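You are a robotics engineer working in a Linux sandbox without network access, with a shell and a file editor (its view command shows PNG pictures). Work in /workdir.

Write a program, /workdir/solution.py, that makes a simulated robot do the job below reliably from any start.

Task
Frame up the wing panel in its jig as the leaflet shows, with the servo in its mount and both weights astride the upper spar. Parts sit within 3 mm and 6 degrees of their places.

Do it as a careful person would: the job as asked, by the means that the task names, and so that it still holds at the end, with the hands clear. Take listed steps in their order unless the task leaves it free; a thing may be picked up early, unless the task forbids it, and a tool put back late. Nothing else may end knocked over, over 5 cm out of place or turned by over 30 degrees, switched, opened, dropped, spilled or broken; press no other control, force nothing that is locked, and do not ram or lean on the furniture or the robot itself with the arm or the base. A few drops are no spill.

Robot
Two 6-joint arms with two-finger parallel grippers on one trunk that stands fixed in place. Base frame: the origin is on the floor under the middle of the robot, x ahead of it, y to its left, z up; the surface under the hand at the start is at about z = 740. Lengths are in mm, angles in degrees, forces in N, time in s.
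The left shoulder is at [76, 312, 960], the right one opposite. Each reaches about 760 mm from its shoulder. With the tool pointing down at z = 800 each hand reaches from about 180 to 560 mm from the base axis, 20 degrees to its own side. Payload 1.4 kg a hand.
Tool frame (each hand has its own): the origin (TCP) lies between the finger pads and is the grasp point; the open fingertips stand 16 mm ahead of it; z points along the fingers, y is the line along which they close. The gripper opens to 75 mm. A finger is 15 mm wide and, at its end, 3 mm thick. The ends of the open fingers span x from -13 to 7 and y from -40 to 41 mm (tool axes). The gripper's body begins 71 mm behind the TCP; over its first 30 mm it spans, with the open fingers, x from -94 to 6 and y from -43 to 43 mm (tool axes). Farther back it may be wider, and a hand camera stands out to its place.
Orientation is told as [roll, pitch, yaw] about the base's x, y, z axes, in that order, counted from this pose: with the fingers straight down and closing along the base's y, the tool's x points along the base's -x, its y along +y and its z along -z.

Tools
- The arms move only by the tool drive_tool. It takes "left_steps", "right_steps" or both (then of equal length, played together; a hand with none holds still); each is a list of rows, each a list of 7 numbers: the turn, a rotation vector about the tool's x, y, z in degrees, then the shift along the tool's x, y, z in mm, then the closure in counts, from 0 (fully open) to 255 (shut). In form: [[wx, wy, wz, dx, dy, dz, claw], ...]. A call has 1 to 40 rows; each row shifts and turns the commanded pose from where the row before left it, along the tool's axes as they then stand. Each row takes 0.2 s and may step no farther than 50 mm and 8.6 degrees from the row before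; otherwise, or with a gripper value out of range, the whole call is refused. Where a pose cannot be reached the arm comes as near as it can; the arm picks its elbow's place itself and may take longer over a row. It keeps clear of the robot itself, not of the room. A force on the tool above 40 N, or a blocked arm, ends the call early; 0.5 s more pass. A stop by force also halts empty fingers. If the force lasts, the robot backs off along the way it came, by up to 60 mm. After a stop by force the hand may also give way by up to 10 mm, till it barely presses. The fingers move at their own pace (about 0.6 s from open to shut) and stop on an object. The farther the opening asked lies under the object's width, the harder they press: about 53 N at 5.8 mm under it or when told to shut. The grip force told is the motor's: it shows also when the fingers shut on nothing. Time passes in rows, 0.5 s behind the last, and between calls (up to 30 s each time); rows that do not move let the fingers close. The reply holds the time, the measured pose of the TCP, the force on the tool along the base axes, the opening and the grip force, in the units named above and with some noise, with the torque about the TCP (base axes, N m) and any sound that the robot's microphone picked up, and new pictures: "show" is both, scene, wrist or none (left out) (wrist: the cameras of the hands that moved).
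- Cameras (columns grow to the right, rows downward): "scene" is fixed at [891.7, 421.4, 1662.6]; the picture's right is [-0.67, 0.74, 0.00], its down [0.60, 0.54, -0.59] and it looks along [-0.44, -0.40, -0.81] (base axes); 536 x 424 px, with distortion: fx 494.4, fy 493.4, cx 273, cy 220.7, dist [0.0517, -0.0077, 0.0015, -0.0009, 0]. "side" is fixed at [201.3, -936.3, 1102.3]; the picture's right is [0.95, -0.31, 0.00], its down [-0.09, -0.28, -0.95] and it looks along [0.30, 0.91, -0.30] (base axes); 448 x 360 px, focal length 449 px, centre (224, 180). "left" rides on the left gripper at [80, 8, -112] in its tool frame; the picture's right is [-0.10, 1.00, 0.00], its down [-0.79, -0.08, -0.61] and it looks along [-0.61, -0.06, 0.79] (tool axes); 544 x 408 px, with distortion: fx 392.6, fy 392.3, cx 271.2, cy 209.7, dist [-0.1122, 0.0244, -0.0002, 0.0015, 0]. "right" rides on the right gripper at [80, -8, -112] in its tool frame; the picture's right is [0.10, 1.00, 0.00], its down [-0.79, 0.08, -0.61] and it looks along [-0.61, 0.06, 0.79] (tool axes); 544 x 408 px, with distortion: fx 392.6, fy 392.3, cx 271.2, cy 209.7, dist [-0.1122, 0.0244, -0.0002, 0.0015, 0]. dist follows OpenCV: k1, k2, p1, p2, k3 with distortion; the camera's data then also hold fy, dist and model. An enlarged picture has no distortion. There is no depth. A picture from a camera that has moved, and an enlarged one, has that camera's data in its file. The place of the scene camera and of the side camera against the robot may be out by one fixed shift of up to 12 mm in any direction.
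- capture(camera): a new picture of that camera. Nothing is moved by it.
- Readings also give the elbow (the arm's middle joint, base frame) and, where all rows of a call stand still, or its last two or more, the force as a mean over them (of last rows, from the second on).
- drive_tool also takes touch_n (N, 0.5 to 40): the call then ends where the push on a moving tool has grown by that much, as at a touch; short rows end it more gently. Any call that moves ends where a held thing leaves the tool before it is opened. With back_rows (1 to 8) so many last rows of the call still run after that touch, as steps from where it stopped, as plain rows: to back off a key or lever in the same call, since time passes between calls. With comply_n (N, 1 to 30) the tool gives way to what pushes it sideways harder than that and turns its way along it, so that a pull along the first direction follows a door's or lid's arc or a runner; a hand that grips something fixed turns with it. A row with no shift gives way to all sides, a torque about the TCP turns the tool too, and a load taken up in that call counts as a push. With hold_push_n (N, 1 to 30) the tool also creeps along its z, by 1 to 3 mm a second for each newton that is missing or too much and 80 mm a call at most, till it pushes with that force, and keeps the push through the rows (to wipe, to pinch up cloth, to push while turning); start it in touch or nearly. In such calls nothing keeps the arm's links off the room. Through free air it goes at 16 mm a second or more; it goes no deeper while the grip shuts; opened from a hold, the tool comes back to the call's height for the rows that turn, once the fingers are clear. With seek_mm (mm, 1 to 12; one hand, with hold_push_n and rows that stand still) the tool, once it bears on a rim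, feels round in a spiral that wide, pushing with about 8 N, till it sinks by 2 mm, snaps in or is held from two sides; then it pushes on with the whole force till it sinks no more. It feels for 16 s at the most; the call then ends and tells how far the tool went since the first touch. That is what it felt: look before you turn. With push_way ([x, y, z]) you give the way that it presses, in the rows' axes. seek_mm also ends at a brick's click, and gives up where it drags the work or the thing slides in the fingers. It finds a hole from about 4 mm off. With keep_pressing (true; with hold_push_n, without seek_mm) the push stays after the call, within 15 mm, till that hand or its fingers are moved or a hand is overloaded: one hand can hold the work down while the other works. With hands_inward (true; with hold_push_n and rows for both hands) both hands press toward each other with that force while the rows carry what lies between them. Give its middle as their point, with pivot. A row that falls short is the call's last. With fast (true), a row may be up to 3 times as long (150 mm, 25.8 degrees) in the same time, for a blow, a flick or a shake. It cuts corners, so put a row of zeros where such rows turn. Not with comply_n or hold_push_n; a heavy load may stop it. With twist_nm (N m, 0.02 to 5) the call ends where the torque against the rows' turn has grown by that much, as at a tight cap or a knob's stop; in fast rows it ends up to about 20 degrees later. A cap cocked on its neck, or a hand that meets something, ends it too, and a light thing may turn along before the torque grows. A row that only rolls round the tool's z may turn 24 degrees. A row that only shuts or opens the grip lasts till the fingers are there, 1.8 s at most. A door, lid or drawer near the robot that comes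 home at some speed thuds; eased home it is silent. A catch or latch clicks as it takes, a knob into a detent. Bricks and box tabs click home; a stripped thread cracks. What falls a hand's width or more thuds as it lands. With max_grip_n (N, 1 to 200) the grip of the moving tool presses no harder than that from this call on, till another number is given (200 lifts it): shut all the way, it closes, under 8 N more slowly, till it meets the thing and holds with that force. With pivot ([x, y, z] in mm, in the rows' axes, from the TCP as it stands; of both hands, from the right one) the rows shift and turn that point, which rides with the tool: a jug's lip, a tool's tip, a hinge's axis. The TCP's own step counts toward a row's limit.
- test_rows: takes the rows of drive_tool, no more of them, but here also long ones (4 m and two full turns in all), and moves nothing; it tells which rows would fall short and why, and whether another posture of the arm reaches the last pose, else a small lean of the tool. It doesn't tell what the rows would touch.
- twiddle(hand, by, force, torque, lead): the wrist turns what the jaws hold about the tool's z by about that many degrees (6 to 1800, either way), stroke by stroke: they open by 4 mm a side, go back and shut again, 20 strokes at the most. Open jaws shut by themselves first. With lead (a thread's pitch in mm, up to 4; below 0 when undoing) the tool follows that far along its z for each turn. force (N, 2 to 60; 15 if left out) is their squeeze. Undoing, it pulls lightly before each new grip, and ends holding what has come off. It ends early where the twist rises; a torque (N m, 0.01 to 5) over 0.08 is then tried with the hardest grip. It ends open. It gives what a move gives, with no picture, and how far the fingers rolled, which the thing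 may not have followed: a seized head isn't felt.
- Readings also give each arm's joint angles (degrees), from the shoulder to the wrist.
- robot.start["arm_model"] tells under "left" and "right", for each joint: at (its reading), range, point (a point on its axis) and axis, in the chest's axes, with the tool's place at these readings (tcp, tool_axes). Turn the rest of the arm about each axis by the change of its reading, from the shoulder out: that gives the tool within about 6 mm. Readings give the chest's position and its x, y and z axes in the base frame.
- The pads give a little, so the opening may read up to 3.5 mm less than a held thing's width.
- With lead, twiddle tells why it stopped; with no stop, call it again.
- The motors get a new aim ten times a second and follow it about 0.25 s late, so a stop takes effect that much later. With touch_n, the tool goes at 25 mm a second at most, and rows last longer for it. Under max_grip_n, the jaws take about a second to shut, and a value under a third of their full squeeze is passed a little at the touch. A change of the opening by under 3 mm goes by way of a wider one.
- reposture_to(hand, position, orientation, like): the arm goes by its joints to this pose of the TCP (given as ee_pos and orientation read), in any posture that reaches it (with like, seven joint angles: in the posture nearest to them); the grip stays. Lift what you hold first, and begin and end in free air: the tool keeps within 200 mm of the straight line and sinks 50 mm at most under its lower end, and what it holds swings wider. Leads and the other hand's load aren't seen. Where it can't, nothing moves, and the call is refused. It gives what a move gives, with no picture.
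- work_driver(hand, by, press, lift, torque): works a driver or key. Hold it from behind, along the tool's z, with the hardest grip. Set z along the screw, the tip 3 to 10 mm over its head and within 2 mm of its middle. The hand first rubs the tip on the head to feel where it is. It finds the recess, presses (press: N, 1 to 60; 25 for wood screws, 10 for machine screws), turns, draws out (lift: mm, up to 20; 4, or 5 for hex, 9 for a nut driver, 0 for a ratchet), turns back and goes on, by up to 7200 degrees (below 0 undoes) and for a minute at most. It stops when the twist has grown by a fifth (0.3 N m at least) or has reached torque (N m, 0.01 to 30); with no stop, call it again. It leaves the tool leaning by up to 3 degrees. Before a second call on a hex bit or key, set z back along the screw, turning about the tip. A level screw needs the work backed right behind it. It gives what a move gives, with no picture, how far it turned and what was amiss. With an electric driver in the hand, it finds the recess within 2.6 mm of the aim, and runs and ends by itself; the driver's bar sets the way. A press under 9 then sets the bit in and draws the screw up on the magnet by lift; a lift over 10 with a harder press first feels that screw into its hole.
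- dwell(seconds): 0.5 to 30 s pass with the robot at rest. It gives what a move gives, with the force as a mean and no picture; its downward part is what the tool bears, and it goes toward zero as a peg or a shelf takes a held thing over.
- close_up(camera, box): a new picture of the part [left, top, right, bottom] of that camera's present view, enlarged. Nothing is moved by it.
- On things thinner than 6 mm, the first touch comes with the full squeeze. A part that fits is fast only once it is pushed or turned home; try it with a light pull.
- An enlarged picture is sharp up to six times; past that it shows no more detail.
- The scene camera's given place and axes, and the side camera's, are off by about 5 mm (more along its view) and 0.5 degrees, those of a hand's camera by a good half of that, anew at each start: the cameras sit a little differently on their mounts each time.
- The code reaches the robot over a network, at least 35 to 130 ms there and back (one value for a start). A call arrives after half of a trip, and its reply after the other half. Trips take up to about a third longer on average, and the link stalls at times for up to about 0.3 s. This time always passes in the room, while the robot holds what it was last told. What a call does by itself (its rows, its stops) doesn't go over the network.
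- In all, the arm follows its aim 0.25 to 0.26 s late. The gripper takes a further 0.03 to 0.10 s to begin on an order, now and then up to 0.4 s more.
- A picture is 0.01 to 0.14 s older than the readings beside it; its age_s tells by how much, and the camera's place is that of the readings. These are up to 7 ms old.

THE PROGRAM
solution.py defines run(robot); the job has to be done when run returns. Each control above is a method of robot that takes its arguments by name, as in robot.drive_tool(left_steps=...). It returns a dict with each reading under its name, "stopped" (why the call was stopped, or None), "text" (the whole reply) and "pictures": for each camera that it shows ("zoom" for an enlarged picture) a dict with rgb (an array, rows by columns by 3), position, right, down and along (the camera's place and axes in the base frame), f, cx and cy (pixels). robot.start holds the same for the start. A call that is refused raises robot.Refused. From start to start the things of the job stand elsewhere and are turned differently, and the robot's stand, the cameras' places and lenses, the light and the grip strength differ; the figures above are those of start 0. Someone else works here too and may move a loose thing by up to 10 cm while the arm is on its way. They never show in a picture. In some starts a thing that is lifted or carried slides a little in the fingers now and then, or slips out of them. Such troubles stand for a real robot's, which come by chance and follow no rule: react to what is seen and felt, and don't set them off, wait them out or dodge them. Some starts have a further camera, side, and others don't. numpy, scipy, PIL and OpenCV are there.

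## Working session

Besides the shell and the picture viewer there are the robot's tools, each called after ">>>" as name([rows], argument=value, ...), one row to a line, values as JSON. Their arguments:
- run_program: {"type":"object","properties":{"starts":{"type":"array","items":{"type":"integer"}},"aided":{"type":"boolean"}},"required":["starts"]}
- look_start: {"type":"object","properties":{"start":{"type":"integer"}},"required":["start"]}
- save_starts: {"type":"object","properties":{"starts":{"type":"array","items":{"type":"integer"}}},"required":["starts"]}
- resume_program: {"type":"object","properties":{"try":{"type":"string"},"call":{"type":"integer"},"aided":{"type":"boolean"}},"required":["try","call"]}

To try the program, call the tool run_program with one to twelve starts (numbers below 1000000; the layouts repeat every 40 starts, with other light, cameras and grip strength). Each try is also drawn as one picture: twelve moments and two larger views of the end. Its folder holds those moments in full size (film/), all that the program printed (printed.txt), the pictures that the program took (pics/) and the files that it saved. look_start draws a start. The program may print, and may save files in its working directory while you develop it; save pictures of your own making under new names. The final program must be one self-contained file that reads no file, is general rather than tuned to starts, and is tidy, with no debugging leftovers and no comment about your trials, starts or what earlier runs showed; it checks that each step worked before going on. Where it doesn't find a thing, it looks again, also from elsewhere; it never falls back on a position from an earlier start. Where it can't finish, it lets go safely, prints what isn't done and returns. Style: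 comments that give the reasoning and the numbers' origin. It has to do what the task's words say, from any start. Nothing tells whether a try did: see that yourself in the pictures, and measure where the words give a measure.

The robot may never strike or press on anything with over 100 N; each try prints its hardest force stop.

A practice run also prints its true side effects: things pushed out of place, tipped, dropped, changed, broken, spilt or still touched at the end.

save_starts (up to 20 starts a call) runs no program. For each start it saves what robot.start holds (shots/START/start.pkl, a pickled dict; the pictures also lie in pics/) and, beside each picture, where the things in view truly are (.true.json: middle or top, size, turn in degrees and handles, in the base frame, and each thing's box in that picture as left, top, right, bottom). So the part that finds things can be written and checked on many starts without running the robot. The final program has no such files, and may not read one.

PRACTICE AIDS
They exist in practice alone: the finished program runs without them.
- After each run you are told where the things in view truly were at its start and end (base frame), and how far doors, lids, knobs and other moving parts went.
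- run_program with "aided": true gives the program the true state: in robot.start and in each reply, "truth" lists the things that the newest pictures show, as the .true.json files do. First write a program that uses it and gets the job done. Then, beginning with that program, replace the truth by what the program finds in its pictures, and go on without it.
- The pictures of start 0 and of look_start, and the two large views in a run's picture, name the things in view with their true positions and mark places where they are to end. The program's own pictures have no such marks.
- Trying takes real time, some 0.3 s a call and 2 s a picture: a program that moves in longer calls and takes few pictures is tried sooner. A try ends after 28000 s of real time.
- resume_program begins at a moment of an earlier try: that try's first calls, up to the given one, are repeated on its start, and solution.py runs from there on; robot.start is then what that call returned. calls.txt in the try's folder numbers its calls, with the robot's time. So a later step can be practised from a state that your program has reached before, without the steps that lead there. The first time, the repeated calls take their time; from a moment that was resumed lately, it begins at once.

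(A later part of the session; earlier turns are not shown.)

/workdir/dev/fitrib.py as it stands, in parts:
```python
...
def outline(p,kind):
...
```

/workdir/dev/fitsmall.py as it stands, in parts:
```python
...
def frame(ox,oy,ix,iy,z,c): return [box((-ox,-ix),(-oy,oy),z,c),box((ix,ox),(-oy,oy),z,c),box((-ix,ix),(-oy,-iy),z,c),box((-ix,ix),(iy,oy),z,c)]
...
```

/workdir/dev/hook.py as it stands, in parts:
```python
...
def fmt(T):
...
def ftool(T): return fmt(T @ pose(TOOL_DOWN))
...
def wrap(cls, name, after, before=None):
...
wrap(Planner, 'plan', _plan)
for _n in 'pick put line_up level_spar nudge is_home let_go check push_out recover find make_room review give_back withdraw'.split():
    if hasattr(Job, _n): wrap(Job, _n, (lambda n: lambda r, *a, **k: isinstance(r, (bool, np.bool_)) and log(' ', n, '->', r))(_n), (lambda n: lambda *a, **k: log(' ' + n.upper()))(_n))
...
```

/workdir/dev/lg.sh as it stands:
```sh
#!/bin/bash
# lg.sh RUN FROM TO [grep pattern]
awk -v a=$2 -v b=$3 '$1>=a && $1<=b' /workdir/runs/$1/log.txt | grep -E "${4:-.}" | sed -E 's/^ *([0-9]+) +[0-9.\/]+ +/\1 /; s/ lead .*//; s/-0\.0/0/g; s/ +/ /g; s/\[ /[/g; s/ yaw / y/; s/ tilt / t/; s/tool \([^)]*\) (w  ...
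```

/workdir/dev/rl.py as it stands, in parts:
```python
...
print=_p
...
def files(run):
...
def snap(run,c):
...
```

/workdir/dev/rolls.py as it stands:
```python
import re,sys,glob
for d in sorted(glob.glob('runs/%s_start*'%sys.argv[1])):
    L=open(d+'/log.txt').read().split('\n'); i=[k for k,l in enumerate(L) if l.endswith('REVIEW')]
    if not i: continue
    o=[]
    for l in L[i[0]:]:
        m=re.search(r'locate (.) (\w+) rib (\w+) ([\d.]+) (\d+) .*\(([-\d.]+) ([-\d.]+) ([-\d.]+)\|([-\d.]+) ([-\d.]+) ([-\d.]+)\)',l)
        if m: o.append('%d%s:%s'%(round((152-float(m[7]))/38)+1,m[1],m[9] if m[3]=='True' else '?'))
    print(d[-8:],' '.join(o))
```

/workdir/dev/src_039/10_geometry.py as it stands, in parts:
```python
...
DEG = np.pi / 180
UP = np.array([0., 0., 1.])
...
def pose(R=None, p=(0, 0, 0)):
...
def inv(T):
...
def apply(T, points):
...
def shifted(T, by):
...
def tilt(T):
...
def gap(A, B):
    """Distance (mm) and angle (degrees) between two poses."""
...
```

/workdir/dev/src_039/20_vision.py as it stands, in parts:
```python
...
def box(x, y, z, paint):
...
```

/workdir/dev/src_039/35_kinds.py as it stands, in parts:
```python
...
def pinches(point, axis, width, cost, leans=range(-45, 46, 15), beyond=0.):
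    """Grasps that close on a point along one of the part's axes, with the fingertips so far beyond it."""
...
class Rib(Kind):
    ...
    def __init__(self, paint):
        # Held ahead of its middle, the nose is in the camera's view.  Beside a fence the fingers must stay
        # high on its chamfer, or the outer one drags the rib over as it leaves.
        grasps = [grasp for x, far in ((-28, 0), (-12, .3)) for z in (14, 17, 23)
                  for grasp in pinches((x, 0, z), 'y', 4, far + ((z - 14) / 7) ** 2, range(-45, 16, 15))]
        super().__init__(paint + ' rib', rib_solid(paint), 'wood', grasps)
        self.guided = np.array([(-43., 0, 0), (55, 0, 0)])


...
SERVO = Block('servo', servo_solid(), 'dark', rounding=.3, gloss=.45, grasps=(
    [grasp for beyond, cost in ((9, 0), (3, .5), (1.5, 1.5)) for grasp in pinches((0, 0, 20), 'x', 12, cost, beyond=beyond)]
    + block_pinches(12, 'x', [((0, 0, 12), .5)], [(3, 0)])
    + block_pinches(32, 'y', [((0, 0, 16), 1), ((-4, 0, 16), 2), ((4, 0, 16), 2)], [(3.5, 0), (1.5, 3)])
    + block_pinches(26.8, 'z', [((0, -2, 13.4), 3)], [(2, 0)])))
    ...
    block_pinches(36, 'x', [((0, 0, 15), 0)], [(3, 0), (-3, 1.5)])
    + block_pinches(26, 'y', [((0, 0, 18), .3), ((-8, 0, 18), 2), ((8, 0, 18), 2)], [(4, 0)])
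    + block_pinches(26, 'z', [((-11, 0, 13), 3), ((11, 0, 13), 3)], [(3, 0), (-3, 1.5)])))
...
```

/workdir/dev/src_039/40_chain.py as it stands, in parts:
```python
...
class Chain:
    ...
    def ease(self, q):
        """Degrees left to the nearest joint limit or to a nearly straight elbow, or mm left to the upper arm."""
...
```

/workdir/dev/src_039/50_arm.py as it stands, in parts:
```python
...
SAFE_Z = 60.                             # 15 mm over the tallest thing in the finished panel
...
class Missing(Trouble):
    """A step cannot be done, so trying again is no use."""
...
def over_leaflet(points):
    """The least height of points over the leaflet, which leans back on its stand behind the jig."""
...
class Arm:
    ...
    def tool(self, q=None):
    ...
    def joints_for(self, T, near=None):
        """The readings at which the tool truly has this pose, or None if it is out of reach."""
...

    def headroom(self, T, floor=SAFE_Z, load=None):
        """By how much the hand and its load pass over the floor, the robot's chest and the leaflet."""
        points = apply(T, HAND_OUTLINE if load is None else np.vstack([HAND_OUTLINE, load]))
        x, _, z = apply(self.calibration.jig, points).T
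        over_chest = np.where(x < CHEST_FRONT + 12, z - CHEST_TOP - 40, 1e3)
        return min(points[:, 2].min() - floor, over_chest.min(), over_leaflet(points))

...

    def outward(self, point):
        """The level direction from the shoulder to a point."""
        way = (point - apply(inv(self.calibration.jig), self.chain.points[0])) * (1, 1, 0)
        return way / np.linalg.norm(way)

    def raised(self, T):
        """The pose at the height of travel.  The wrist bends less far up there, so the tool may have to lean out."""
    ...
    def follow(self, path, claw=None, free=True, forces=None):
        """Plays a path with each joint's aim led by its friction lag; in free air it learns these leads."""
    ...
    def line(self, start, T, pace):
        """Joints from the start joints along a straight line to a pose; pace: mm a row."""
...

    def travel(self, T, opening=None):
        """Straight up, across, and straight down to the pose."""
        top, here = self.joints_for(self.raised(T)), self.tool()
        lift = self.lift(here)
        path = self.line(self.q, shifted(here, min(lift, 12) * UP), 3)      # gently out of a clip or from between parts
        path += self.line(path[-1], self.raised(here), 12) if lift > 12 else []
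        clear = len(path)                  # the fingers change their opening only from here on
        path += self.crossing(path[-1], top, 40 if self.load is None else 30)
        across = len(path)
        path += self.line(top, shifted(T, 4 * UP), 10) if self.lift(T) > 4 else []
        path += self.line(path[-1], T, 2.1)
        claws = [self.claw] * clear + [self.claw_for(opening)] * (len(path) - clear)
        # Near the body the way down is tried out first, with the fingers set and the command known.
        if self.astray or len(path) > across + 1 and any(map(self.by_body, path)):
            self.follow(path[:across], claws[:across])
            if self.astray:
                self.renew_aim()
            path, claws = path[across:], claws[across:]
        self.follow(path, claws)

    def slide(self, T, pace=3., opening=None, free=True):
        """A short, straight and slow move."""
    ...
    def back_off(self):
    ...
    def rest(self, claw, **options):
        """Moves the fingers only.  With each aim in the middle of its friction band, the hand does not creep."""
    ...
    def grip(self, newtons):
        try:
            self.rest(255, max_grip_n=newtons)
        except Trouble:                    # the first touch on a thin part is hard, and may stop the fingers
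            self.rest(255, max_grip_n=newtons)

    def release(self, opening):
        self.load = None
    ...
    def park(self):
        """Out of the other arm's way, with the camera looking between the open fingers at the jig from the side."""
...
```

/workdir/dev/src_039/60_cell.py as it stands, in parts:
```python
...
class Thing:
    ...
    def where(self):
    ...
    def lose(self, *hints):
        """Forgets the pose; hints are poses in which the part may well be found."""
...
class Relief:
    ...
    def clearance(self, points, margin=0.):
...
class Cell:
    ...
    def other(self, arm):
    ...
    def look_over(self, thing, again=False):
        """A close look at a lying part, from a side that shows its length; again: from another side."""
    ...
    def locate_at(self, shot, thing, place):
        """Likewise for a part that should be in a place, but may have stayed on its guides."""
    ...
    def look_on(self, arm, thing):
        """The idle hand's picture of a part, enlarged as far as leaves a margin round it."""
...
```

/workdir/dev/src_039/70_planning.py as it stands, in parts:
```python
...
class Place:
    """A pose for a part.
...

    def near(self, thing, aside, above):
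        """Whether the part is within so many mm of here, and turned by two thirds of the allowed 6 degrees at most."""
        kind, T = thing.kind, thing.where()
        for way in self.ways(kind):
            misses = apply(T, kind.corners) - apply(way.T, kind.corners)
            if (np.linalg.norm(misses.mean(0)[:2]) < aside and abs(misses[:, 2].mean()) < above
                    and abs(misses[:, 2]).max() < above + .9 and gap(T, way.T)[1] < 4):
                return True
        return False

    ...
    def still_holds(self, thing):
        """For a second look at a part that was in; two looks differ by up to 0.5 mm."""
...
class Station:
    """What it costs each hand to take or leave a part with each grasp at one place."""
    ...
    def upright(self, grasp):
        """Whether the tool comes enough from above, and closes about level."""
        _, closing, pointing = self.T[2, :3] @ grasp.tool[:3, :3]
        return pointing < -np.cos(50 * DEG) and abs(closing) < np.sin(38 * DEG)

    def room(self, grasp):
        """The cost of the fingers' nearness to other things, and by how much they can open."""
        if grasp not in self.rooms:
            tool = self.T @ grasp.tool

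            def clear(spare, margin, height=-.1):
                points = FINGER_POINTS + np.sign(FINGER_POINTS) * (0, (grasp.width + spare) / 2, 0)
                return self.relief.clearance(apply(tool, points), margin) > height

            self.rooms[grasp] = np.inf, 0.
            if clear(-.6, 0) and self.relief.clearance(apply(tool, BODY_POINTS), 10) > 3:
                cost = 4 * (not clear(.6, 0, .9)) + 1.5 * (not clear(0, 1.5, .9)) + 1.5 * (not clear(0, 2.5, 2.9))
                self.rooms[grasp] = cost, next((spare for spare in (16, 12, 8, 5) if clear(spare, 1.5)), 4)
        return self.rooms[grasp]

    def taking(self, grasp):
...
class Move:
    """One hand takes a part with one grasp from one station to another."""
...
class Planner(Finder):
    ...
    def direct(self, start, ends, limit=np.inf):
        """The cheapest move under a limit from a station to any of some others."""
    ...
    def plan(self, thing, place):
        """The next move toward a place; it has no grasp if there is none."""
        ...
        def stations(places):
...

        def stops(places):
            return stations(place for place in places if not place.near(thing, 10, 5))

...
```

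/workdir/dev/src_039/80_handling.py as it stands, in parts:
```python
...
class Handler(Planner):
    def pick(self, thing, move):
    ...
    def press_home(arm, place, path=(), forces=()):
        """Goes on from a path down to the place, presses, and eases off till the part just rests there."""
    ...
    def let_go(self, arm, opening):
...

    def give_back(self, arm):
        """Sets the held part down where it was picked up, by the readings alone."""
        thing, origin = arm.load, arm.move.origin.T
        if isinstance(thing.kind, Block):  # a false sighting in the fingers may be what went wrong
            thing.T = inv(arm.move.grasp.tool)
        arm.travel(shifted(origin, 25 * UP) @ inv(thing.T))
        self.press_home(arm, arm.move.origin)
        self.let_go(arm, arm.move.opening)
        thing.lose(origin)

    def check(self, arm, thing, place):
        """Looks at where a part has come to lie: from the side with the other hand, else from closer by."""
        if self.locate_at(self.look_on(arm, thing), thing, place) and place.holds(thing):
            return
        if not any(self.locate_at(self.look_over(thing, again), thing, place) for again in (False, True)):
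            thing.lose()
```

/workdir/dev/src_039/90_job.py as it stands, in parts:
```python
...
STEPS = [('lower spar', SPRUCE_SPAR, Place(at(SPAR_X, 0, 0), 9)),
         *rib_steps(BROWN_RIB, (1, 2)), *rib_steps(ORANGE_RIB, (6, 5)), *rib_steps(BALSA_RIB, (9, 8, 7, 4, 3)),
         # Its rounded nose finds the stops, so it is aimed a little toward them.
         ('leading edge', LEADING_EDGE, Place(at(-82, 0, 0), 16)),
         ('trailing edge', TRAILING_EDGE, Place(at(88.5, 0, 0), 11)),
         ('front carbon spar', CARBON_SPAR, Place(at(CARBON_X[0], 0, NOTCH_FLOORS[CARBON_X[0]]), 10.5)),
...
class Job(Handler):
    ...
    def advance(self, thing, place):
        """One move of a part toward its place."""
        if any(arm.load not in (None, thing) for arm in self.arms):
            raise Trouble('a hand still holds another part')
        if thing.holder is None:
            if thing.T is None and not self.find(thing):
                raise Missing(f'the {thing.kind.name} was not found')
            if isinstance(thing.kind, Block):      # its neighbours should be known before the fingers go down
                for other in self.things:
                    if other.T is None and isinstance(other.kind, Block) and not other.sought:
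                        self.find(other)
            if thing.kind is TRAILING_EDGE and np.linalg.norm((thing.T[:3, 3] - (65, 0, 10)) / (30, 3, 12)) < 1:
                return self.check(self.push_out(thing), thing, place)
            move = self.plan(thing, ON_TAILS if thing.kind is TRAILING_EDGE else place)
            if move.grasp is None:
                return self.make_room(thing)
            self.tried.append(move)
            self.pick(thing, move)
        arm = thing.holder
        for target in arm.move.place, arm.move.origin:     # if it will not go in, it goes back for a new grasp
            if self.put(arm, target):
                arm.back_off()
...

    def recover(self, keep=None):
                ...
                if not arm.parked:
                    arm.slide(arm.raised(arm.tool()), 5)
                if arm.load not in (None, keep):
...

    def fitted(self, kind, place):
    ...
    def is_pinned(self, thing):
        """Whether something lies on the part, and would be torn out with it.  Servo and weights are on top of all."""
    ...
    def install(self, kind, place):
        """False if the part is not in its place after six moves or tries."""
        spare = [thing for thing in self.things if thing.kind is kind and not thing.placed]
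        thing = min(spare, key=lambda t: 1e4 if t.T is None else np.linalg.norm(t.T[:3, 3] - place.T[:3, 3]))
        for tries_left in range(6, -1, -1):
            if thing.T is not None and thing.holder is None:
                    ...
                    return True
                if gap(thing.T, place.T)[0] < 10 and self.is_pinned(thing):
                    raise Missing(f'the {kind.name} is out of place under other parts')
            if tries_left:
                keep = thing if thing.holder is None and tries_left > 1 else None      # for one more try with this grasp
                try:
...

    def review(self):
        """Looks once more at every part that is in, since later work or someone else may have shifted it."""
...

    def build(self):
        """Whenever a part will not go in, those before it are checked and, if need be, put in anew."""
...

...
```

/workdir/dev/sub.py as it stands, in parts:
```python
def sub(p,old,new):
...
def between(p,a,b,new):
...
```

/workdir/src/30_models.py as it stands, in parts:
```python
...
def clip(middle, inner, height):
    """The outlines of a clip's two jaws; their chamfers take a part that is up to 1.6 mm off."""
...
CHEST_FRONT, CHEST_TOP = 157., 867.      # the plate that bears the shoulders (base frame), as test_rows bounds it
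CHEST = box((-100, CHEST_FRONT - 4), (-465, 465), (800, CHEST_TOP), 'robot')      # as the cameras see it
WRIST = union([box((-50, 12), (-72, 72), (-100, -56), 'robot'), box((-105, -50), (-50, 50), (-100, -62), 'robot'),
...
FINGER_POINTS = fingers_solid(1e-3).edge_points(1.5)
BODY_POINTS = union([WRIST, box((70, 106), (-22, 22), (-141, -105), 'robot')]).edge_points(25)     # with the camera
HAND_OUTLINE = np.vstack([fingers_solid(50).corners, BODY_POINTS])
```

View /workdir/pics/m.png

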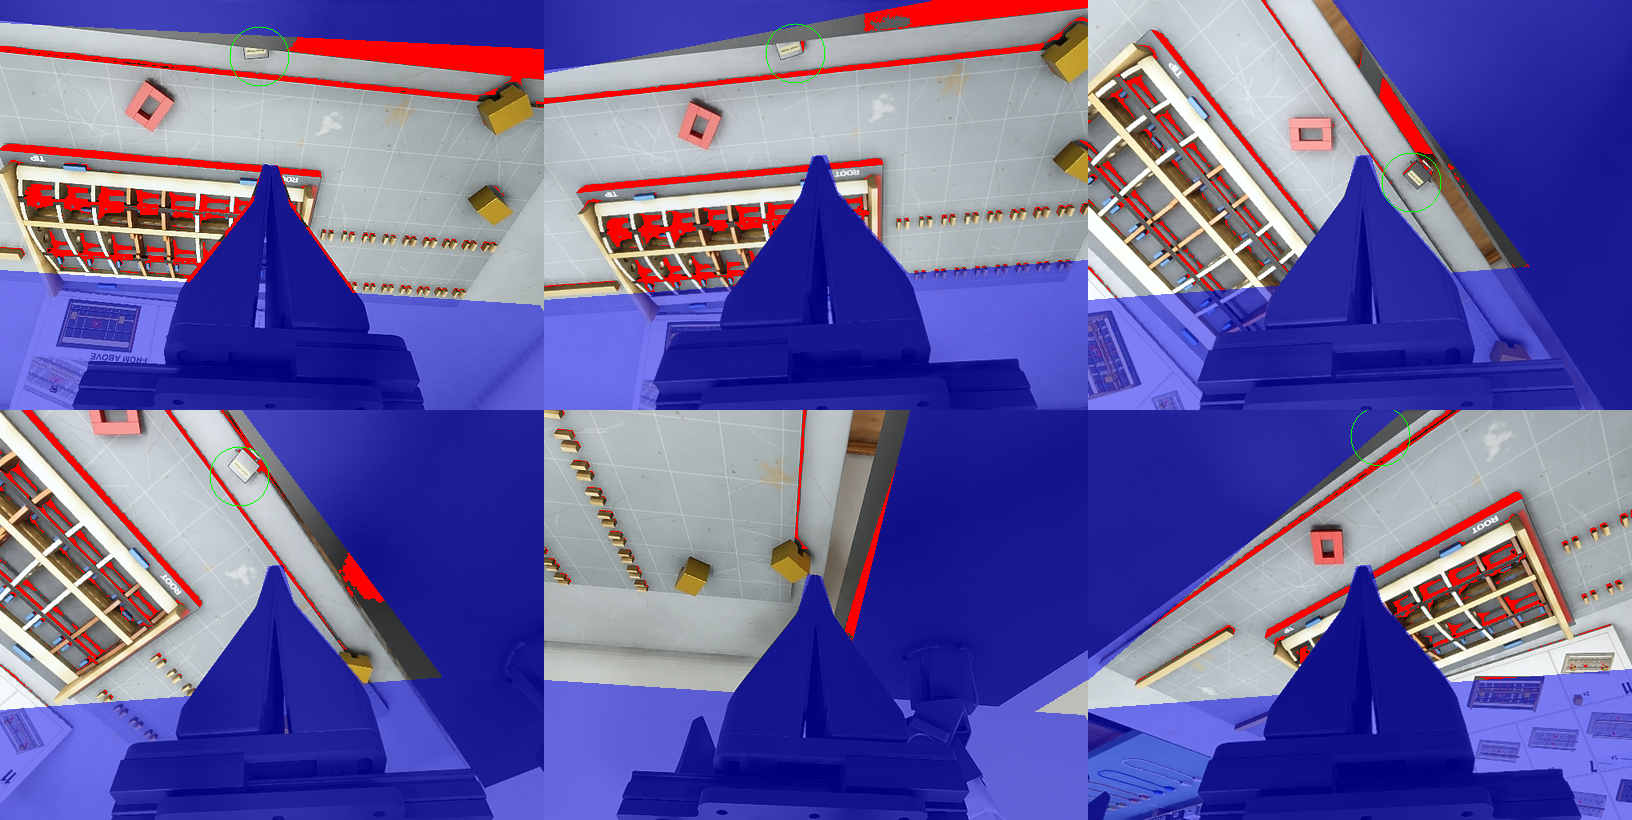

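```bash
cd /workdir && python3 - <<'EOF'
exec(open('dev/sub.py').read())
sub('30_models.py',"CHEST = box((-100, CHEST_FRONT - 4), (-465, 465), (800, CHEST_TOP), 'robot')      # as the cameras see it","CHEST = box((-100, CHEST_FRONT + 2), (-465, 465), (800, CHEST_TOP), 'robot')")
EOF
cat > dev/p218.py <<'EOF'
import sys,time
exec(open('/workdir/dev/rl.py').read())
F=files('039_start218'); ks=sorted(int(k[:4]) for k in F if k.endswith('.snap'))
for c in (618,650,684,720,757):
    k=min(k for k in ks if k>c); job,shot=snap('039_start218',k)
    th=next(t for t in job.things if t.kind is SERVO); t0=time.time()
    _t=Planner.toward
    def tw(self,start,ends,stops):
        stops=list(stops); m=_t(self,start,ends,stops); print('   toward',len(ends),len(stops),m.cost, m.grasp and fmt(m.place.T)); return m
    Planner.toward=tw
    print(c,k,fmt(th.T)); m=job.plan(th,STEPS[16][2]); print('  ',time.time()-t0); Planner.toward=_t
EOF
python3 dev/p218.py
```

```text
618 620 (-219.5 95.1 -19.9|137.4 89.9 -32.2)
   toward 1 32 inf None
   toward 224 32 6.232364046094241 (-150.0 91.6 -8.0|-90.0 90.0 0.0)
   8.743846654891968
650 656 (-147.2 89.9 -7.9|-158.4 89.9 -68.9)
   toward 1 32 inf None
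   toward 224 32 4.794705058170649 (-150.0 61.6 -8.0|-90.0 90.0 0.0)
   15.652613162994385
684 689 (-148.8 62.0 -7.9|-145.3 89.7 -55.0)
   toward 1 32 inf None
   toward 224 31 4.8972345524575545 (-150.0 31.6 -8.0|-90.0 90.0 0.0)
   15.32180666923523
720 726 (-148.9 26.9 -8.0|-119.4 89.9 -30.4)
   toward 1 24 inf None
   toward 168 24 5.198565982821959 (-150.0 -118.4 -8.0|-90.0 90.0 0.0)
   11.324023962020874
757 759 (-150.4 -120.3 -8.0|-59.3 89.8 30.9)
   toward 1 32 inf None
   toward 224 31 7.379324417062728 (-150.0 -18.9 -12.2|-0.0 17.0 90.0)
   2.2950406074523926/workdir/src/70_planning.py:202: UserWarning: Gimbal lock detected. Setting third angle to zero since it is not possible to uniquely determine all angles.
  best = self.toward(start, ends, stops(self.on_mat(thing, [lying]) if tilt(lying) > 45 else []))
```

```bash
cd /workdir && cat > dev/p218.py <<'EOF'
import sys,time,warnings; warnings.simplefilter('ignore')
exec(open('/workdir/dev/rl.py').read())
F=files('039_start218'); ks=sorted(int(k[:4]) for k in F if k.endswith('.snap'))
for c in (650,):
    k=min(k for k in ks if k>c); job,shot=snap('039_start218',k)
    th=next(t for t in job.things if t.kind is SERVO); t0=time.time()
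    _t=Planner.direct
    def tw(self,start,ends,limit=np.inf):
        m=_t(self,start,ends,limit)
        if len(ends)>1 and (m.grasp or start.place.rise==11): print('   direct',fmt(start.T),'%.1f'%m.cost, m.grasp and (fmt(m.place.T),m.arm.side,ftool(start.T@m.grasp.tool),ftool(m.place.T@m.grasp.tool),m.grasp.cost,start.taking(m.grasp),start.ease(m.arm,m.grasp)))
        return m
    Planner.direct=tw
    print(c,k,fmt(th.T)); m=job.plan(th,STEPS[16][2]); print('  ',time.time()-t0); Planner.direct=_t
EOF
python3 dev/p218.py
```

```text
650 656 (-147.2 89.9 -7.9|-158.4 89.9 -68.9)
   direct (-147.2 89.9 -7.9|-158.4 89.9 -68.9) inf None
   direct (-150.0 -28.4 -8.0|-90.0 90.0 0.0) 8.3 ('(-150.0 41.1 -12.2|-0.0 17.0 90.0)', 'right', '(-150.0 -8.5 8.0|0.0 25.0 90.0)', '(-150.0 31.7 11.5|0.0 -48.0 90.0)', 4.35, 0.0, np.float64(1.2016258909093782))
   direct (-150.0 -118.4 -8.0|-90.0 90.0 0.0) 7.3 ('(-150.0 41.1 -12.2|-0.0 17.0 90.0)', 'right', '(-150.0 -97.4 7.6|0.0 30.0 90.0)', '(-150.0 32.3 12.3|-0.0 -43.0 90.0)', 3.3499999999999996, 0.0, np.float64(1.1841395182773258))
   direct (-150.0 31.6 -8.0|-90.0 90.0 0.0) 7.6 ('(-147.2 77.8 -12.2|0.0 17.0 -135.0)', 'left', '(-150.0 58.1 2.9|0.0 -50.0 -90.0)', '(-145.4 79.6 16.3|0.0 23.0 45.0)', 3.0666666666666664, 1.5, np.float64(0.7838100429245498))
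   direct (-150.0 61.6 -8.0|-90.0 90.0 0.0) 7.5 ('(-147.2 77.8 -12.2|0.0 17.0 -135.0)', 'left', '(-150.0 88.1 2.9|0.0 -50.0 -90.0)', '(-145.4 79.6 16.3|0.0 23.0 45.0)', 3.0666666666666664, 1.5, np.float64(0.7468330234299061))
   16.519829034805298
```

```bash
cd /workdir && python3 - <<'EOF'
exec(open('dev/sub.py').read())
# planner
sub('70_planning.py','''        """Whether the tool comes enough from above, and closes about level."""
        _, closing, pointing = self.T[2, :3] @ grasp.tool[:3, :3]
        return pointing < -np.cos(50 * DEG) and abs(closing) < np.sin(38 * DEG)''',
'''        """Whether the tool comes enough from above and closes about level.  The limits lie between the grasps' steps."""
        _, closing, pointing = self.T[2, :3] @ grasp.tool[:3, :3]
        return pointing < -np.cos(51.5 * DEG) and abs(closing) < np.sin(38 * DEG)''')
between('70_planning.py','            def clear(spare, margin, height=-.1):','        return self.rooms[grasp]',
'''            def over(spare, margin):
                points = FINGER_POINTS + np.sign(FINGER_POINTS) * (0, (grasp.width + spare) / 2, 0)
                return self.relief.clearance(apply(tool, points), margin)

            self.rooms[grasp], closed = (np.inf, 0.), over(-.6, 0)
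            if closed > -.1 and self.relief.clearance(apply(tool, BODY_POINTS), 10) > 3:
                cost = 4 * (over(.6, 0) < .9) + 1.5 * (over(0, 1.5) < .9) + 1.5 * (over(0, 2.5) < 2.9)
                # Fingers that open just over a rib would drag it along.
                least = np.clip(closed - .2, -.1, 1.8)
                self.rooms[grasp] = cost, next((spare for spare in (16, 12, 8, 5) if over(spare, 1.5) > least), 4)
''')
sub('70_planning.py','''    def near(self, thing, aside, above):
        """Whether the part is within so many mm of here, and turned by two thirds of the allowed 6 degrees at most."""''',
'''    def near(self, thing, aside, above, degrees=4):
        """Whether the part is within so many mm and degrees of here; 4 degrees leave a margin on the allowed 6."""''')
sub('70_planning.py','gap(T, way.T)[1] < 4):','gap(T, way.T)[1] < degrees):')
sub('70_planning.py','''        def stops(places):
            return stations(place for place in places if not place.near(thing, 10, 5))''',
'''        def stops(places):                 # a short move without a turn would gain nothing
            return stations(place for place in places if not place.near(thing, 70 if isinstance(kind, Block) else 10, 5))''')
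# kinds
sub('35_kinds.py','''        # high on its chamfer, or the outer one drags the rib over as it leaves.
        grasps = [grasp for x, far in ((-28, 0), (-12, .3)) for z in (14, 17, 23)
                  for grasp in pinches((x, 0, z), 'y', 4, far + ((z - 14) / 7) ** 2, range(-45, 16, 15))]
''','''        # high on its chamfer, or the outer one drags the rib over as it leaves.
        spots = [(x, z, far + ((z - 14) / 7) ** 2) for x, far in ((-28, 0), (-12, .3)) for z in (14, 17, 23)]
        spots += [(8, 14, 20), (46, 10, 20)]      # these two stay free in the finished panel
        grasps = [grasp for x, z, cost in spots for grasp in pinches((x, 0, z), 'y', 4, cost, range(-45, 16, 15))]
''')
sub('35_kinds.py',"((-8, 0, 18), 2), ((8, 0, 18), 2)], [(4, 0)])","((-8, 0, 18), 2), ((8, 0, 18), 2)], [(4, 0), (1, .5)])")
# arm
between('50_arm.py','    def headroom(self','    def outward(self','''    def outline(self):
        """Points on the hand and on its load, in the tool's frame."""
        return np.vstack([HAND_OUTLINE] + ([apply(self.load.T, self.load.kind.outline)] if self.load else []))

    def headroom(self, T):
        """By how much the hand and its load pass over the work, the robot's chest and the leaflet."""
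        points = apply(T, self.outline())
        x, _, z = apply(self.calibration.jig, points).T
        over_chest = np.where(x < CHEST_FRONT + 12, z - CHEST_TOP - 40, 1e3)
        return min(points[:, 2].min() - SAFE_Z, over_chest.min(), over_leaflet(points))

    def lift(self, T):
        """How far the pose must be lifted for travelling."""
        return max(0, -self.headroom(T))

''')
sub('50_arm.py','''    def travel(self, T, opening=None):
        """Straight up, across, and straight down to the pose."""
        top, here = self.joints_for(self.raised(T)), self.tool()
        lift = self.lift(here)
        path = self.line(self.q, shifted(here, min(lift, 12) * UP), 3)      # gently out of a clip or from between parts
        path += self.line(path[-1], self.raised(here), 12) if lift > 12 else []
''','''    def way_up(self):
        """Joints for the way to the height of travel.  It begins gently, out of a clip or from between parts."""
        here = self.tool()
        path = self.line(self.q, shifted(here, min(self.lift(here), 12) * UP), 3)
        if self.lift(here) <= 12:
            return path
        # The chest overhangs the bench, and its place against the jig is known to 12 mm only.
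        x, _, z = apply(self.calibration.jig @ here, self.outline()).T
        out = CHEST_FRONT + 25 - x[z < CHEST_TOP].min(initial=1e3)
        if out > 0:
            here = shifted(here, (out, 0, 20))
            path += self.line(path[-1], here, 4)
        return path + self.line(path[-1], self.raised(here), 12)

    def travel(self, T, opening=None):
        """Straight up, across, and straight down to the pose."""
        top, path = self.joints_for(self.raised(T)), self.way_up()
''')
sub('50_arm.py','''        try:
            self.rest(255, max_grip_n=newtons)
        except Trouble:                    # the first touch on a thin part is hard, and may stop the fingers
            self.rest(255, max_grip_n=newtons)
''','''        for _ in range(2):                 # the first touch on a thin part is hard, and may stop the fingers
            with suppress(Trouble):
                return self.rest(255, max_grip_n=newtons)
''')
# handling
between('80_handling.py','    def give_back(self','    def check(self','''    def give_back(self, arm):
        """Sets the held part down by the readings alone: a block at its stopover, else where it was picked up."""
        thing, move, place = arm.load, arm.move, arm.move.origin
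        if isinstance(thing.kind, Block):  # a false sighting in the fingers may be what went wrong
            thing.T = inv(move.grasp.tool)
            if not move.place.guided:
                place, move.place = move.place, move.origin
        arm.travel(shifted(place.T, 25 * UP) @ inv(thing.T))
        self.press_home(arm, place)
        self.let_go(arm, move.opening)
        thing.lose(place.T)

    def straighten(self, rib, place):
        """Pinches a rib that leans in its clips and stands it upright, under whatever lies on it.  False if it cannot."""
        relief = self.relief(place.T[:3, 3], rib)
        move = self.direct(Station(relief, rib.kind, Place(rib.T, 0)), [Station(relief, rib.kind, place)])
        if move.grasp is not None:
            self.tried.append(move)
            self.pick(rib, move)
            try:
                self.press_home(move.arm, place)
            finally:
                self.let_go(move.arm, move.parting)
            move.arm.back_off()
        return move.grasp is not None

''')
# job
sub('90_job.py',"arm.slide(arm.raised(arm.tool()), 5)","arm.follow(arm.way_up())")
sub('90_job.py','''        """False if the part is not in its place after six moves or tries."""''','''        """False if the part is not in its place after eight moves or tries."""''')
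sub('90_job.py',"range(6, -1, -1)","range(8, -1, -1)")
between('90_job.py','    def review(self','    def build(self','''    def look_again(self, thing, place):
        arm, last = self.right if place.T[1, 3] > 0 else self.left, thing.T
        self.other(arm).park()
        if not self.is_pinned(thing):
            self.check(arm, thing, place)
        elif self.locate_at(self.look_on(arm, thing), thing, place):
            # From the side, a lean shows a third smaller than it is.
            if not place.still_holds(thing) or tilt(thing.T) > 3:
                if not self.locate_at(self.look_over(thing), thing, place):
                    thing.T = last         # others hide too much of it to tell

    def review(self):
        """Looks once more at every part that is in, since later work or someone else may have shifted it."""
        for _, kind, place in STEPS:
            thing = self.fitted(kind, place)
            if thing is not None:
                self.look_again(thing, place)
                for _ in range(3):
                    if (isinstance(kind, Rib) and thing.T is not None and tilt(thing.T) > 3.5
                            and place.near(thing, 3, 1.6, 12) and self.straighten(thing, place)):
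                        self.look_again(thing, place)
                thing.placed = thing.T is not None and place.still_holds(thing)

''')
EOF
grep -n "headroom" src/*.py; sed -i 's/make_room review give_back/make_room review straighten give_back/' dev/hook.py; python3 dev/build.py resume=runs/039_start210:c590
```

```text
src/50_arm.py:101:    def headroom(self, T):
src/50_arm.py:110:        return max(0, -self.headroom(T))
src/60_cell.py:211:            if self.past_chest(T @ arm.mount, point) and arm.headroom(T) > -10 and arm.ease(T) > 4:
resume at call 590
```

```bash
cd /workdir && python3 - <<'EOF'
exec(open('dev/sub.py').read())
between('80_handling.py','    def straighten(self','    def check(self','''    def straighten(self, thing, place):
        """For a part under others.  A rib that only leans in its clips can be pinched and stood upright there."""
        move, relief = Move(), self.relief(place.T[:3, 3], thing)
        if isinstance(thing.kind, Rib) and place.near(thing, 3, 1.6, 12):
            move = self.direct(Station(relief, thing.kind, Place(thing.T, 0)), [Station(relief, thing.kind, place)])
        if move.grasp is None:
            raise Missing(f'the {thing.kind.name} is out of place under other parts')
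        self.tried.append(move)
        self.pick(thing, move)
        try:
            self.press_home(move.arm, place)
        finally:
            self.let_go(move.arm, move.parting)
        move.arm.back_off()

''')
between('90_job.py','    def review(self','    def build(self','''    def review(self):
        """Looks once more at every part that is in, since later work or someone else may have shifted it."""
        for _, kind, place in STEPS:
            thing = self.fitted(kind, place)
            if thing is not None:
                thing.placed = False
                self.look_again(thing, place)
                thing.placed = thing.T is not None and place.still_holds(thing)

''')
sub('90_job.py','''                if gap(thing.T, place.T)[0] < 10 and self.is_pinned(thing):
                    raise Missing(f'the {kind.name} is out of place under other parts')
''','')
sub('90_job.py','''            if isinstance(thing.kind, Block):      # its neighbours''','''            if gap(thing.T, place.T)[0] < 10 and self.is_pinned(thing):
                self.straighten(thing, place)
                return self.look_again(thing, place)
            if isinstance(thing.kind, Block):      # its neighbours''')
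EOF
python3 dev/build.py resume=runs/039_start210:c590
```

```text
resume at call 590
```

>>> resume_program(try="039_start210", call=590)

```text
start 210: the program ran to its end; ended at 1265 s after 34 calls; force stops 1, the hardest at 40 N; side effects: none; picture: runs/040_start210/film.png
truly, at the start (base frame, mm): brown root rib middle [452.0, 147.0, 766.0], turned -90.0 degrees; brown root rib middle [452.0, 287.0, 766.0], turned -90.0 degrees; balsa rib middle [452.0, 315.0, 766.0], turned -90.0 degrees; balsa rib middle [452.0, 91.0, 766.0], turned -90.0 degrees; orange servo rib middle [452.0, 231.0, 766.0], turned -90.0 degrees; orange servo rib middle [452.0, 119.0, 766.0], turned -90.0 degrees; balsa rib middle [452.0, 203.0, 766.0], turned -90.0 degrees; balsa rib middle [452.0, 259.0, 766.0], turned -90.0 degrees; balsa rib middle [452.0, 175.0, 766.0], turned -90.0 degrees; spruce spar middle [382.0, -332.0, 768.0], turned 0.0 degrees; spruce spar middle [382.0, -406.0, 768.0], turned 0.0 degrees; carbon spar middle [382.0, -369.0, 767.0], turned 0.0 degrees; carbon spar middle [382.0, -443.0, 767.0], turned 0.0 degrees; leading edge strip middle [382.0, -480.0, 770.0], turned 0.0 degrees; trailing edge strip middle [382.0, -524.0, 768.0], turned 0.0 degrees; servo mount middle [211.0, 191.0, 754.0], turned 85.0 degrees
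truly, at the end (base frame, mm): brown root rib middle [417.0, 42.0, 780.0], turned -90.0 degrees; brown root rib middle [417.0, 4.0, 780.0], turned -90.0 degrees; balsa rib middle [417.0, -34.0, 780.0], turned -90.0 degrees; balsa rib middle [416.0, -262.0, 780.0], turned -90.0 degrees; orange servo rib middle [417.0, -109.0, 780.0], turned -90.0 degrees; orange servo rib middle [416.0, -149.0, 780.0], turned -90.0 degrees; balsa rib middle [416.0, -186.0, 780.0], turned -90.0 degrees; balsa rib middle [417.0, -72.0, 780.0], turned -90.0 degrees; balsa rib middle [416.0, -224.0, 780.0], turned -90.0 degrees; spruce spar middle [392.0, -110.0, 770.0], turned 90.0 degrees; spruce spar middle [392.0, -109.0, 790.0], turned 90.0 degrees; carbon spar middle [362.0, -109.0, 786.0], turned 90.0 degrees; carbon spar middle [448.0, -109.0, 783.0], turned 90.0 degrees; leading edge strip middle [335.0, -109.0, 772.0], turned -90.0 degrees; trailing edge strip middle [506.0, -110.0, 770.0], turned -90.0 degrees; servo mount middle [422.0, -128.0, 781.0], turned 90.0 degrees
[624] The panel is framed up.
calls 624 pics 23 t 1265 real 99
```

```bash
cd /workdir && bash dev/lg.sh 040_start210 590 612 "" | cut -c1-170; python3 dev/rolls.py 040; ls runs/040_start210/film
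```

```text
590 STEP 18 weight by the tip pics 0
590 STRAIGHTEN
590 PICK
592 play r 45 tool (-15.1 -42.5 54.7|6.4 -0.3 0.1) w 11.2 F [-1.8 -1.1 0.4] 
593 look r 0.94 261 [-0.4 -1.2 0.1]
593 locate r orange rib T 0.84 53 (-0.8 -37.2 0.0|8.0 -0.3 0) 
594 play r 8 tool (-13.8 -42.6 39.3|7.9 -0.2 -0.1) w 11.2 F [1.4 0.7 0.7] 
595 look r 0.87 190 [-0.8 1.3 -0.4]
595 locate r orange rib T 0.68 49 (-0.9 -37.0 -0.1|8.8 -0.2 0.0) 
596 play r 3 tool (-14.5 -42.1 39.2|7.7 -0.1 0.1) w 3.0 F [-0.7 0. -0.1] 
597 play r 10 w 3.0 F [-1.9 0.1 1.5] held (-1.1 -37.4 -0.2|0 0.5 0.1)
597 LET_GO
598 play r 3 tool (-14.0 -38.0 39.8|0.1 0.6 0.2) w 8.9 F [-1.6 0.3 -0.5] 
599 play r 8 tool (-13.7 -37.6 68.6|0 0.9 0.3) w 8.9 F [-0.3 0.5 -0.8] 
601 play r 43 tool (-150.3 -400.0 169.0|0.4 -39.9 42.6) w 74.7 F [-0.6 0.9 1.3] 
602 look r 0.91 512 [0.9 -1. 0.1]
602 locate r orange rib T 0.78 72 [52|58] (-0.6 -38.3 -0.2|1.4 0.0 -0.1) 
602 REVIEW
603 look r 0.87 507 [0.1 -0.1 -0.1]
603 locate r spruce spar False 0.00 0 [-0|-0] (-25.2 0.4 -0.2|0 0.0 -180.0) 
604 look l 0.98 1029 [-0.2 0. 0.1]
604 locate l brown rib T 0.89 48 [42|39] (0.2 151.9 0.1|-1.2 0 0) 
605 look l 0.96 993 [-0.1 0. 0. ]
605 locate l brown rib T 0.78 86 [62|59] (-0.2 114.0 0.0|-1.9 0 -0.2) 
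606 look r 0.92 520 [0. 0. -0.]
606 locate r orange rib T 0.77 85 [48|60] (-1.2 -39.5 0.1|1.2 0.2 0.1) 
607 look r 0.91 448 [0. -0. 0.]
607 locate r orange rib T 0.93 74 [68|67] (-0.7 0 -0.2|-0.8 0.2 -0.1) 
608 look r 0.96 679 [0.1 0.1 -0. ]
608 locate r balsa rib T 0.98 54 [53|52] (-0.4 -152.0 -0.1|0.1 0.0 0.0) 
609 look r 0.95 654 [0. 0. -0.]
609 locate r balsa rib T 0.94 62 [58|57] (-0.8 -113.9 0|1.1 0 0) 
610 look r 0.93 584 [-0. -0. 0.]
610 locate r balsa rib T 0.98 83 [81|75] (-0.9 -76.1 -0.2|0.2 0 0) 
611 look l 0.93 723 [0.1 0. -0. ]
611 locate l balsa rib T 0.88 69 [60|54] (-0.6 37.8 0|-1.1 0 -0.2) 
612 look l 0.95 887 [0. 0. -0.]
612 locate l balsa rib T 0.90 60 [53|50] (-0.4 75.9 0.0|-0.8 -0.1 -0.1) 
612 CHECK
start210 1l:-1.2 2l:-1.9 6r:1.2 5r:-0.8 9r:0.1 8r:1.1 7r:0.2 4l:-1.1 3l:-0.8
00_0s.png
01_38s.png
02_84s.png
03_136s.png
04_206s.png
05_296s.png
06_419s.png
07_577s.png
08_800s.png
09_949s.png
10_1118s.png
11_1265s.png
```

```bash
cd /workdir && cat > dev/x_tilt.py <<'EOF'

def _tilts(r, self):
    t = self.left.robot.capture(camera='scene').get('truth', [])
    t = t.get('things', []) if isinstance(t, dict) else t
    builtins.print([(x['name'][:6], x['centre'][1], x.get('tilt')) for x in t if 'centre' in x])
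wrap(_Job, 'withdraw', _tilts)
EOF
python3 dev/build.py resume=runs/039_start226:c696 extra=dev/x_tilt.py
```

```text
resume at call 696
```

>>> resume_program(try="039_start226", call=696, aided=true)

```text
start 226: the program ran to its end; ended at 1707 s after 93 calls; force stops 0; side effects: none; picture: runs/041_start226/film.png
truly, at the start (base frame, mm): brown root rib middle [402.0, 147.0, 766.0], turned -90.0 degrees; brown root rib middle [402.0, 287.0, 766.0], turned -90.0 degrees; balsa rib middle [402.0, 315.0, 766.0], turned -90.0 degrees; balsa rib middle [402.0, 91.0, 766.0], turned -90.0 degrees; orange servo rib middle [402.0, 231.0, 766.0], turned -90.0 degrees; orange servo rib middle [402.0, 119.0, 766.0], turned -90.0 degrees; balsa rib middle [402.0, 203.0, 766.0], turned -90.0 degrees; balsa rib middle [402.0, 259.0, 766.0], turned -90.0 degrees; balsa rib middle [402.0, 175.0, 766.0], turned -90.0 degrees; spruce spar middle [332.0, -332.0, 768.0], turned 0.0 degrees; spruce spar middle [332.0, -406.0, 768.0], turned 0.0 degrees; carbon spar middle [332.0, -369.0, 767.0], turned 0.0 degrees; carbon spar middle [332.0, -443.0, 767.0], turned 0.0 degrees; leading edge strip middle [332.0, -480.0, 770.0], turned 0.0 degrees; trailing edge strip middle [332.0, -524.0, 768.0], turned 0.0 degrees; servo mount middle [176.0, -69.0, 757.0], turned -164.0 degrees
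truly, at the end (base frame, mm): brown root rib middle [366.0, 42.0, 780.0], turned -90.0 degrees; brown root rib middle [366.0, 4.0, 780.0], turned -90.0 degrees; balsa rib middle [366.0, -34.0, 780.0], turned -90.0 degrees; balsa rib middle [366.0, -262.0, 780.0], turned -90.0 degrees; orange servo rib middle [366.0, -109.0, 780.0], turned -90.0 degrees; orange servo rib middle [366.0, -148.0, 780.0], turned -90.0 degrees; balsa rib middle [366.0, -186.0, 780.0], turned -90.0 degrees; balsa rib middle [366.0, -72.0, 780.0], turned -90.0 degrees; balsa rib middle [366.0, -224.0, 780.0], turned -90.0 degrees; spruce spar middle [342.0, -109.0, 770.0], turned 90.0 degrees; spruce spar middle [342.0, -110.0, 790.0], turned 90.0 degrees; carbon spar middle [311.0, -110.0, 786.0], turned 90.0 degrees; carbon spar middle [398.0, -109.0, 783.0], turned 90.0 degrees; leading edge strip middle [285.0, -110.0, 772.0], turned -90.0 degrees; trailing edge strip middle [456.0, -110.0, 770.0], turned -90.0 degrees; servo mount middle [371.0, -129.0, 781.0], turned 90.0 degrees
[('brown ', 42.0, 0), ('brown ', 4.0, 0), ('balsa ', -34.0, 0), ('balsa ', -262.0, 0), ('orange', -109.0, 1), ('orange', -148.0, 1), ('balsa ', -186.0, 0), ('balsa ', -72.0, 0), ('balsa ', -224.0, 0), ('spruce', -109.0, 0), ('spruce', -110.0, 0), ('carbon', -110.0, 0), ('carbon', -109.0, 0), ('leadin', -110.0, 0), ('traili', -110.0, 0), ('servo ', -129.0, 0)]
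[789] The panel is framed up.
calls 789 pics 57 t 1706 real 224
```

```bash
cd /workdir; bash dev/lg.sh 041_start226 696 790 "STRAI|REVIEW|PRINT|STEP|orange|LET_GO|held|PLAN" | cut -c1-170
```

```text
696 STEP 18 weight by the tip pics 0
696 STRAIGHTEN
699 locate r orange rib T 0.82 47 (-0.9 -37.4 0.1|7.5 -0.1 0.1) 
701 locate r orange rib T 0.69 54 (-0.8 -37.1 0.1|8.0 -0.2 0.1) 
703 play r 10 w 2.9 F [-0.1 -0.1 1. ] held (-1.0 -38.1 -0.5|-0.2 0.1 0.1)
703 LET_GO
708 locate r orange rib T 0.72 68 [41|38] (-0.8 -38.1 -0.1|3.0 0.0 -0.2) 
711 locate r orange rib T 0.81 83 [64|69] (-0.9 -38.4 0.0|1.1 -0.1 0) 
711 REVIEW
717 locate r orange rib T 0.80 78 [44|58] (-1.6 -41.1 0.4|-0.7 0.4 0.9) 
718 locate r orange rib T 0.86 56 [29|47] (0.1 -1.2 -1.2|-9.6 -0.2 0.7) 
720 locate r orange rib T 0.93 103 [95|86] (-0.9 -0.1 0.1|-1.6 -0.1 0) 
739 STEP 18 weight by the tip pics 25
739 PLAN carbon spar right tip [0. 19. -2.8] from (-54.9 15.4 28.1|0.0 -14.2 89.3) to (-55.0 13.4 29.4|0.0 -15.0 90.0) cost 1.0 final T open 22 22
747 play r 14 w 5.3 F [-0.6 -0.8 0.2] held (-54.6 0.2 38.0|0.2 -0.1 0.0)
750 play r 7 w 5.2 F [-0.5 -1.2 0.6] held (-54.9 0.8 28.0|0.3 -0.3 0.1)
752 play r 6 w 5.2 F [0.6 0.5 -0.1] held (-54.7 0.2 28.0|-0.1 -0.1 0.1)
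753 play r 14 w 5.2 F [-1.5 -1.9 1.3] held (-55.7 1.1 16.7|0 0.1 0.5)
755 LET_GO
760 REVIEW
766 locate r orange rib T 0.71 74 [32|44] (-1.5 -41.1 0.4|-1.8 0.4 0.8) 
767 locate r orange rib T 0.82 47 [24|37] (-0.2 -1.1 -1.2|-8.9 -0.2 1.0) 
769 locate r orange rib T 0.90 101 [90|86] (-0.8 0.4 -0.1|-0.5 -0.1 0.0) 
789 PRINT The panel is framed up.
```

```bash
cd /workdir && bash dev/lg.sh 041_start226 711 790 "locate|REVIEW" | cut -c1-150; python3 dev/ov.py 041_start226 717 718 766 767
```

```text
711 locate r orange rib T 0.81 83 [64|69] (-0.9 -38.4 0.0|1.1 -0.1 0) 
711 REVIEW
714 locate r spruce spar False 0.00 0 [-0|-0] (-25.4 0.2 -0.2|0 0 179.9) 
715 locate l brown rib T 0.91 49 [44|39] (-0.2 151.9 0.1|0.1 0 0.1) 
716 locate l brown rib T 0.71 76 [45|47] (-0.5 114.0 0.1|-0.3 0 0.0) 
717 locate r orange rib T 0.80 78 [44|58] (-1.6 -41.1 0.4|-0.7 0.4 0.9) 
718 locate r orange rib T 0.86 56 [29|47] (0.1 -1.2 -1.2|-9.6 -0.2 0.7) 
720 locate r orange rib T 0.93 103 [95|86] (-0.9 -0.1 0.1|-1.6 -0.1 0) 
722 locate r balsa rib T 0.98 53 [52|51] (-0.8 -152.0 0|0.9 -0.1 0.1) 
723 locate r balsa rib T 0.90 66 [59|63] (-0.7 -114.0 0|1.2 0 0.0) 
724 locate r balsa rib T 0.91 79 [71|73] (-0.4 -76.0 -0.1|0.9 0.0 0.1) 
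725 locate l balsa rib T 0.86 67 [56|53] (-0.5 37.8 0.1|-0.2 0.0 0.1) 
726 locate l balsa rib T 0.80 53 [40|35] (-0.6 75.8 0.0|-0.7 0 0) 
727 locate r leading edge T 0.98 124 [121|115] (-81.9 0.3 0.2|0.0 0.3 0) 
728 locate r trailing edge T 0.97 70 [68|63] (88.9 0 0.1|0 -0.1 0.0) 
729 locate r carbon spar False 0.49 92 [-3|-15] (-55.5 0.0 17.0|0.0 0.0 -0.1) 
731 locate l carbon spar T 0.81 203 [126|155] (-55.1 1.8 16.1|-0.8 0.0 -0.7) 
732 locate r carbon spar T 0.80 123 [92|94] (31.4 -0.1 13.6|0.0 0.0 0) 
733 locate r spruce spar T 0.91 93 [84|82] (-25.3 0.1 20.0|0.0 0 -0.1) 
734 locate r mount T 0.91 49 [44|42] (4.1 -19.1 9.9|0.4 -0.1 0.9) 
735 locate r servo T 0.78 56 [40|25] (4.1 -19.0 5.5|0.6 -0.3 -0.1) 
738 locate l weight T 1.00 86 [86|78] (-25.0 94.5 18.0|-0.1 0.2 0.6) 
739 locate r weight T 1.00 89 [89|87] (-25.5 -134.1 18.0|0.6 0 -0.2) 
741 locate r carbon spar T 0.68 119 (-55.5 1.8 16.0|-0.8 0.0 -0.2) 
743 locate r carbon spar T 0.65 119 (-55.5 1.9 15.8|-0.6 0.0 -0.2) 
745 locate r carbon spar T 0.64 117 (-55.5 2.0 15.6|-0.5 0.0 -0.3) 
758 locate l carbon spar False 0.48 96 [-9|-11] (-56.0 0.7 17.0|0.0 0.1 0) 
760 locate r carbon spar T 0.80 197 [148|150] (-56.2 -0.1 16.9|0 0.0 0.1) 
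760 REVIEW
763 locate r spruce spar False 0.00 0 [-0|-0] (-25.4 0.2 -0.2|0 0 179.9) 
764 locate l brown rib T 0.87 47 [40|40] (-0.7 152.0 0|-1.2 0 0.1) 
765 locate l brown rib T 0.69 75 [41|38] (-0.8 114.0 0|-0.9 0 0.0) 
766 locate r orange rib T 0.71 74 [32|44] (-1.5 -41.1 0.4|-1.8 0.4 0.8) 
767 locate r orange rib T 0.82 47 [24|37] (-0.2 -1.1 -1.2|-8.9 -0.2 1.0) 
769 locate r orange rib T 0.90 101 [90|86] (-0.8 0.4 -0.1|-0.5 -0.1 0.0) 
771 locate r balsa rib T 0.98 56 [55|54] (-0.5 -152.0 -0.1|0.3 0 0.1) 
772 locate r balsa rib T 0.94 62 [58|49] (-0.5 -113.9 0|0.9 0.0 0.0) 
773 locate r balsa rib T 0.92 84 [77|77] (-0.6 -76.1 -0.1|0.7 0.0 0.1) 
774 locate l balsa rib T 0.82 63 [49|54] (-1.1 37.9 0|-0.3 -0.1 0.2) 
775 locate l balsa rib T 0.76 51 [35|42] (-1.0 75.8 0|-0.7 0 -0.1) 
776 locate r leading edge T 0.96 121 [116|116] (-81.9 0.3 0.2|0 0.3 0) 
777 locate r trailing edge T 0.97 71 [69|66] (88.9 0 0.1|0 -0.1 0.1) 
778 locate r carbon spar False 0.46 89 [-17|-12] (-56.2 -0.1 16.9|0 0.0 0.1) 
780 locate l carbon spar T 0.78 200 [145|153] (-56.2 -0.2 16.8|0 0 0.1) 
781 locate r carbon spar T 0.84 125 [101|97] (31.3 -0.1 13.5|0 0 0.1) 
782 locate r spruce spar T 0.94 93 [87|76] (-25.7 0.2 19.9|0 0.0 0.0) 
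783 locate r mount T 0.91 48 [43|47] (3.9 -19.0 9.8|0.3 0.0 0.6) 
784 locate r servo T 0.76 55 [38|21] (3.9 -18.9 5.5|0.5 -0.2 -0.5) 
787 locate l weight T 1.00 88 [88|79] (-25.5 94.6 17.9|-0.1 0.4 0.9) 
788 locate r weight T 0.98 85 [83|81] (-25.1 -133.6 17.9|0.5 0.0 0.4) 
```

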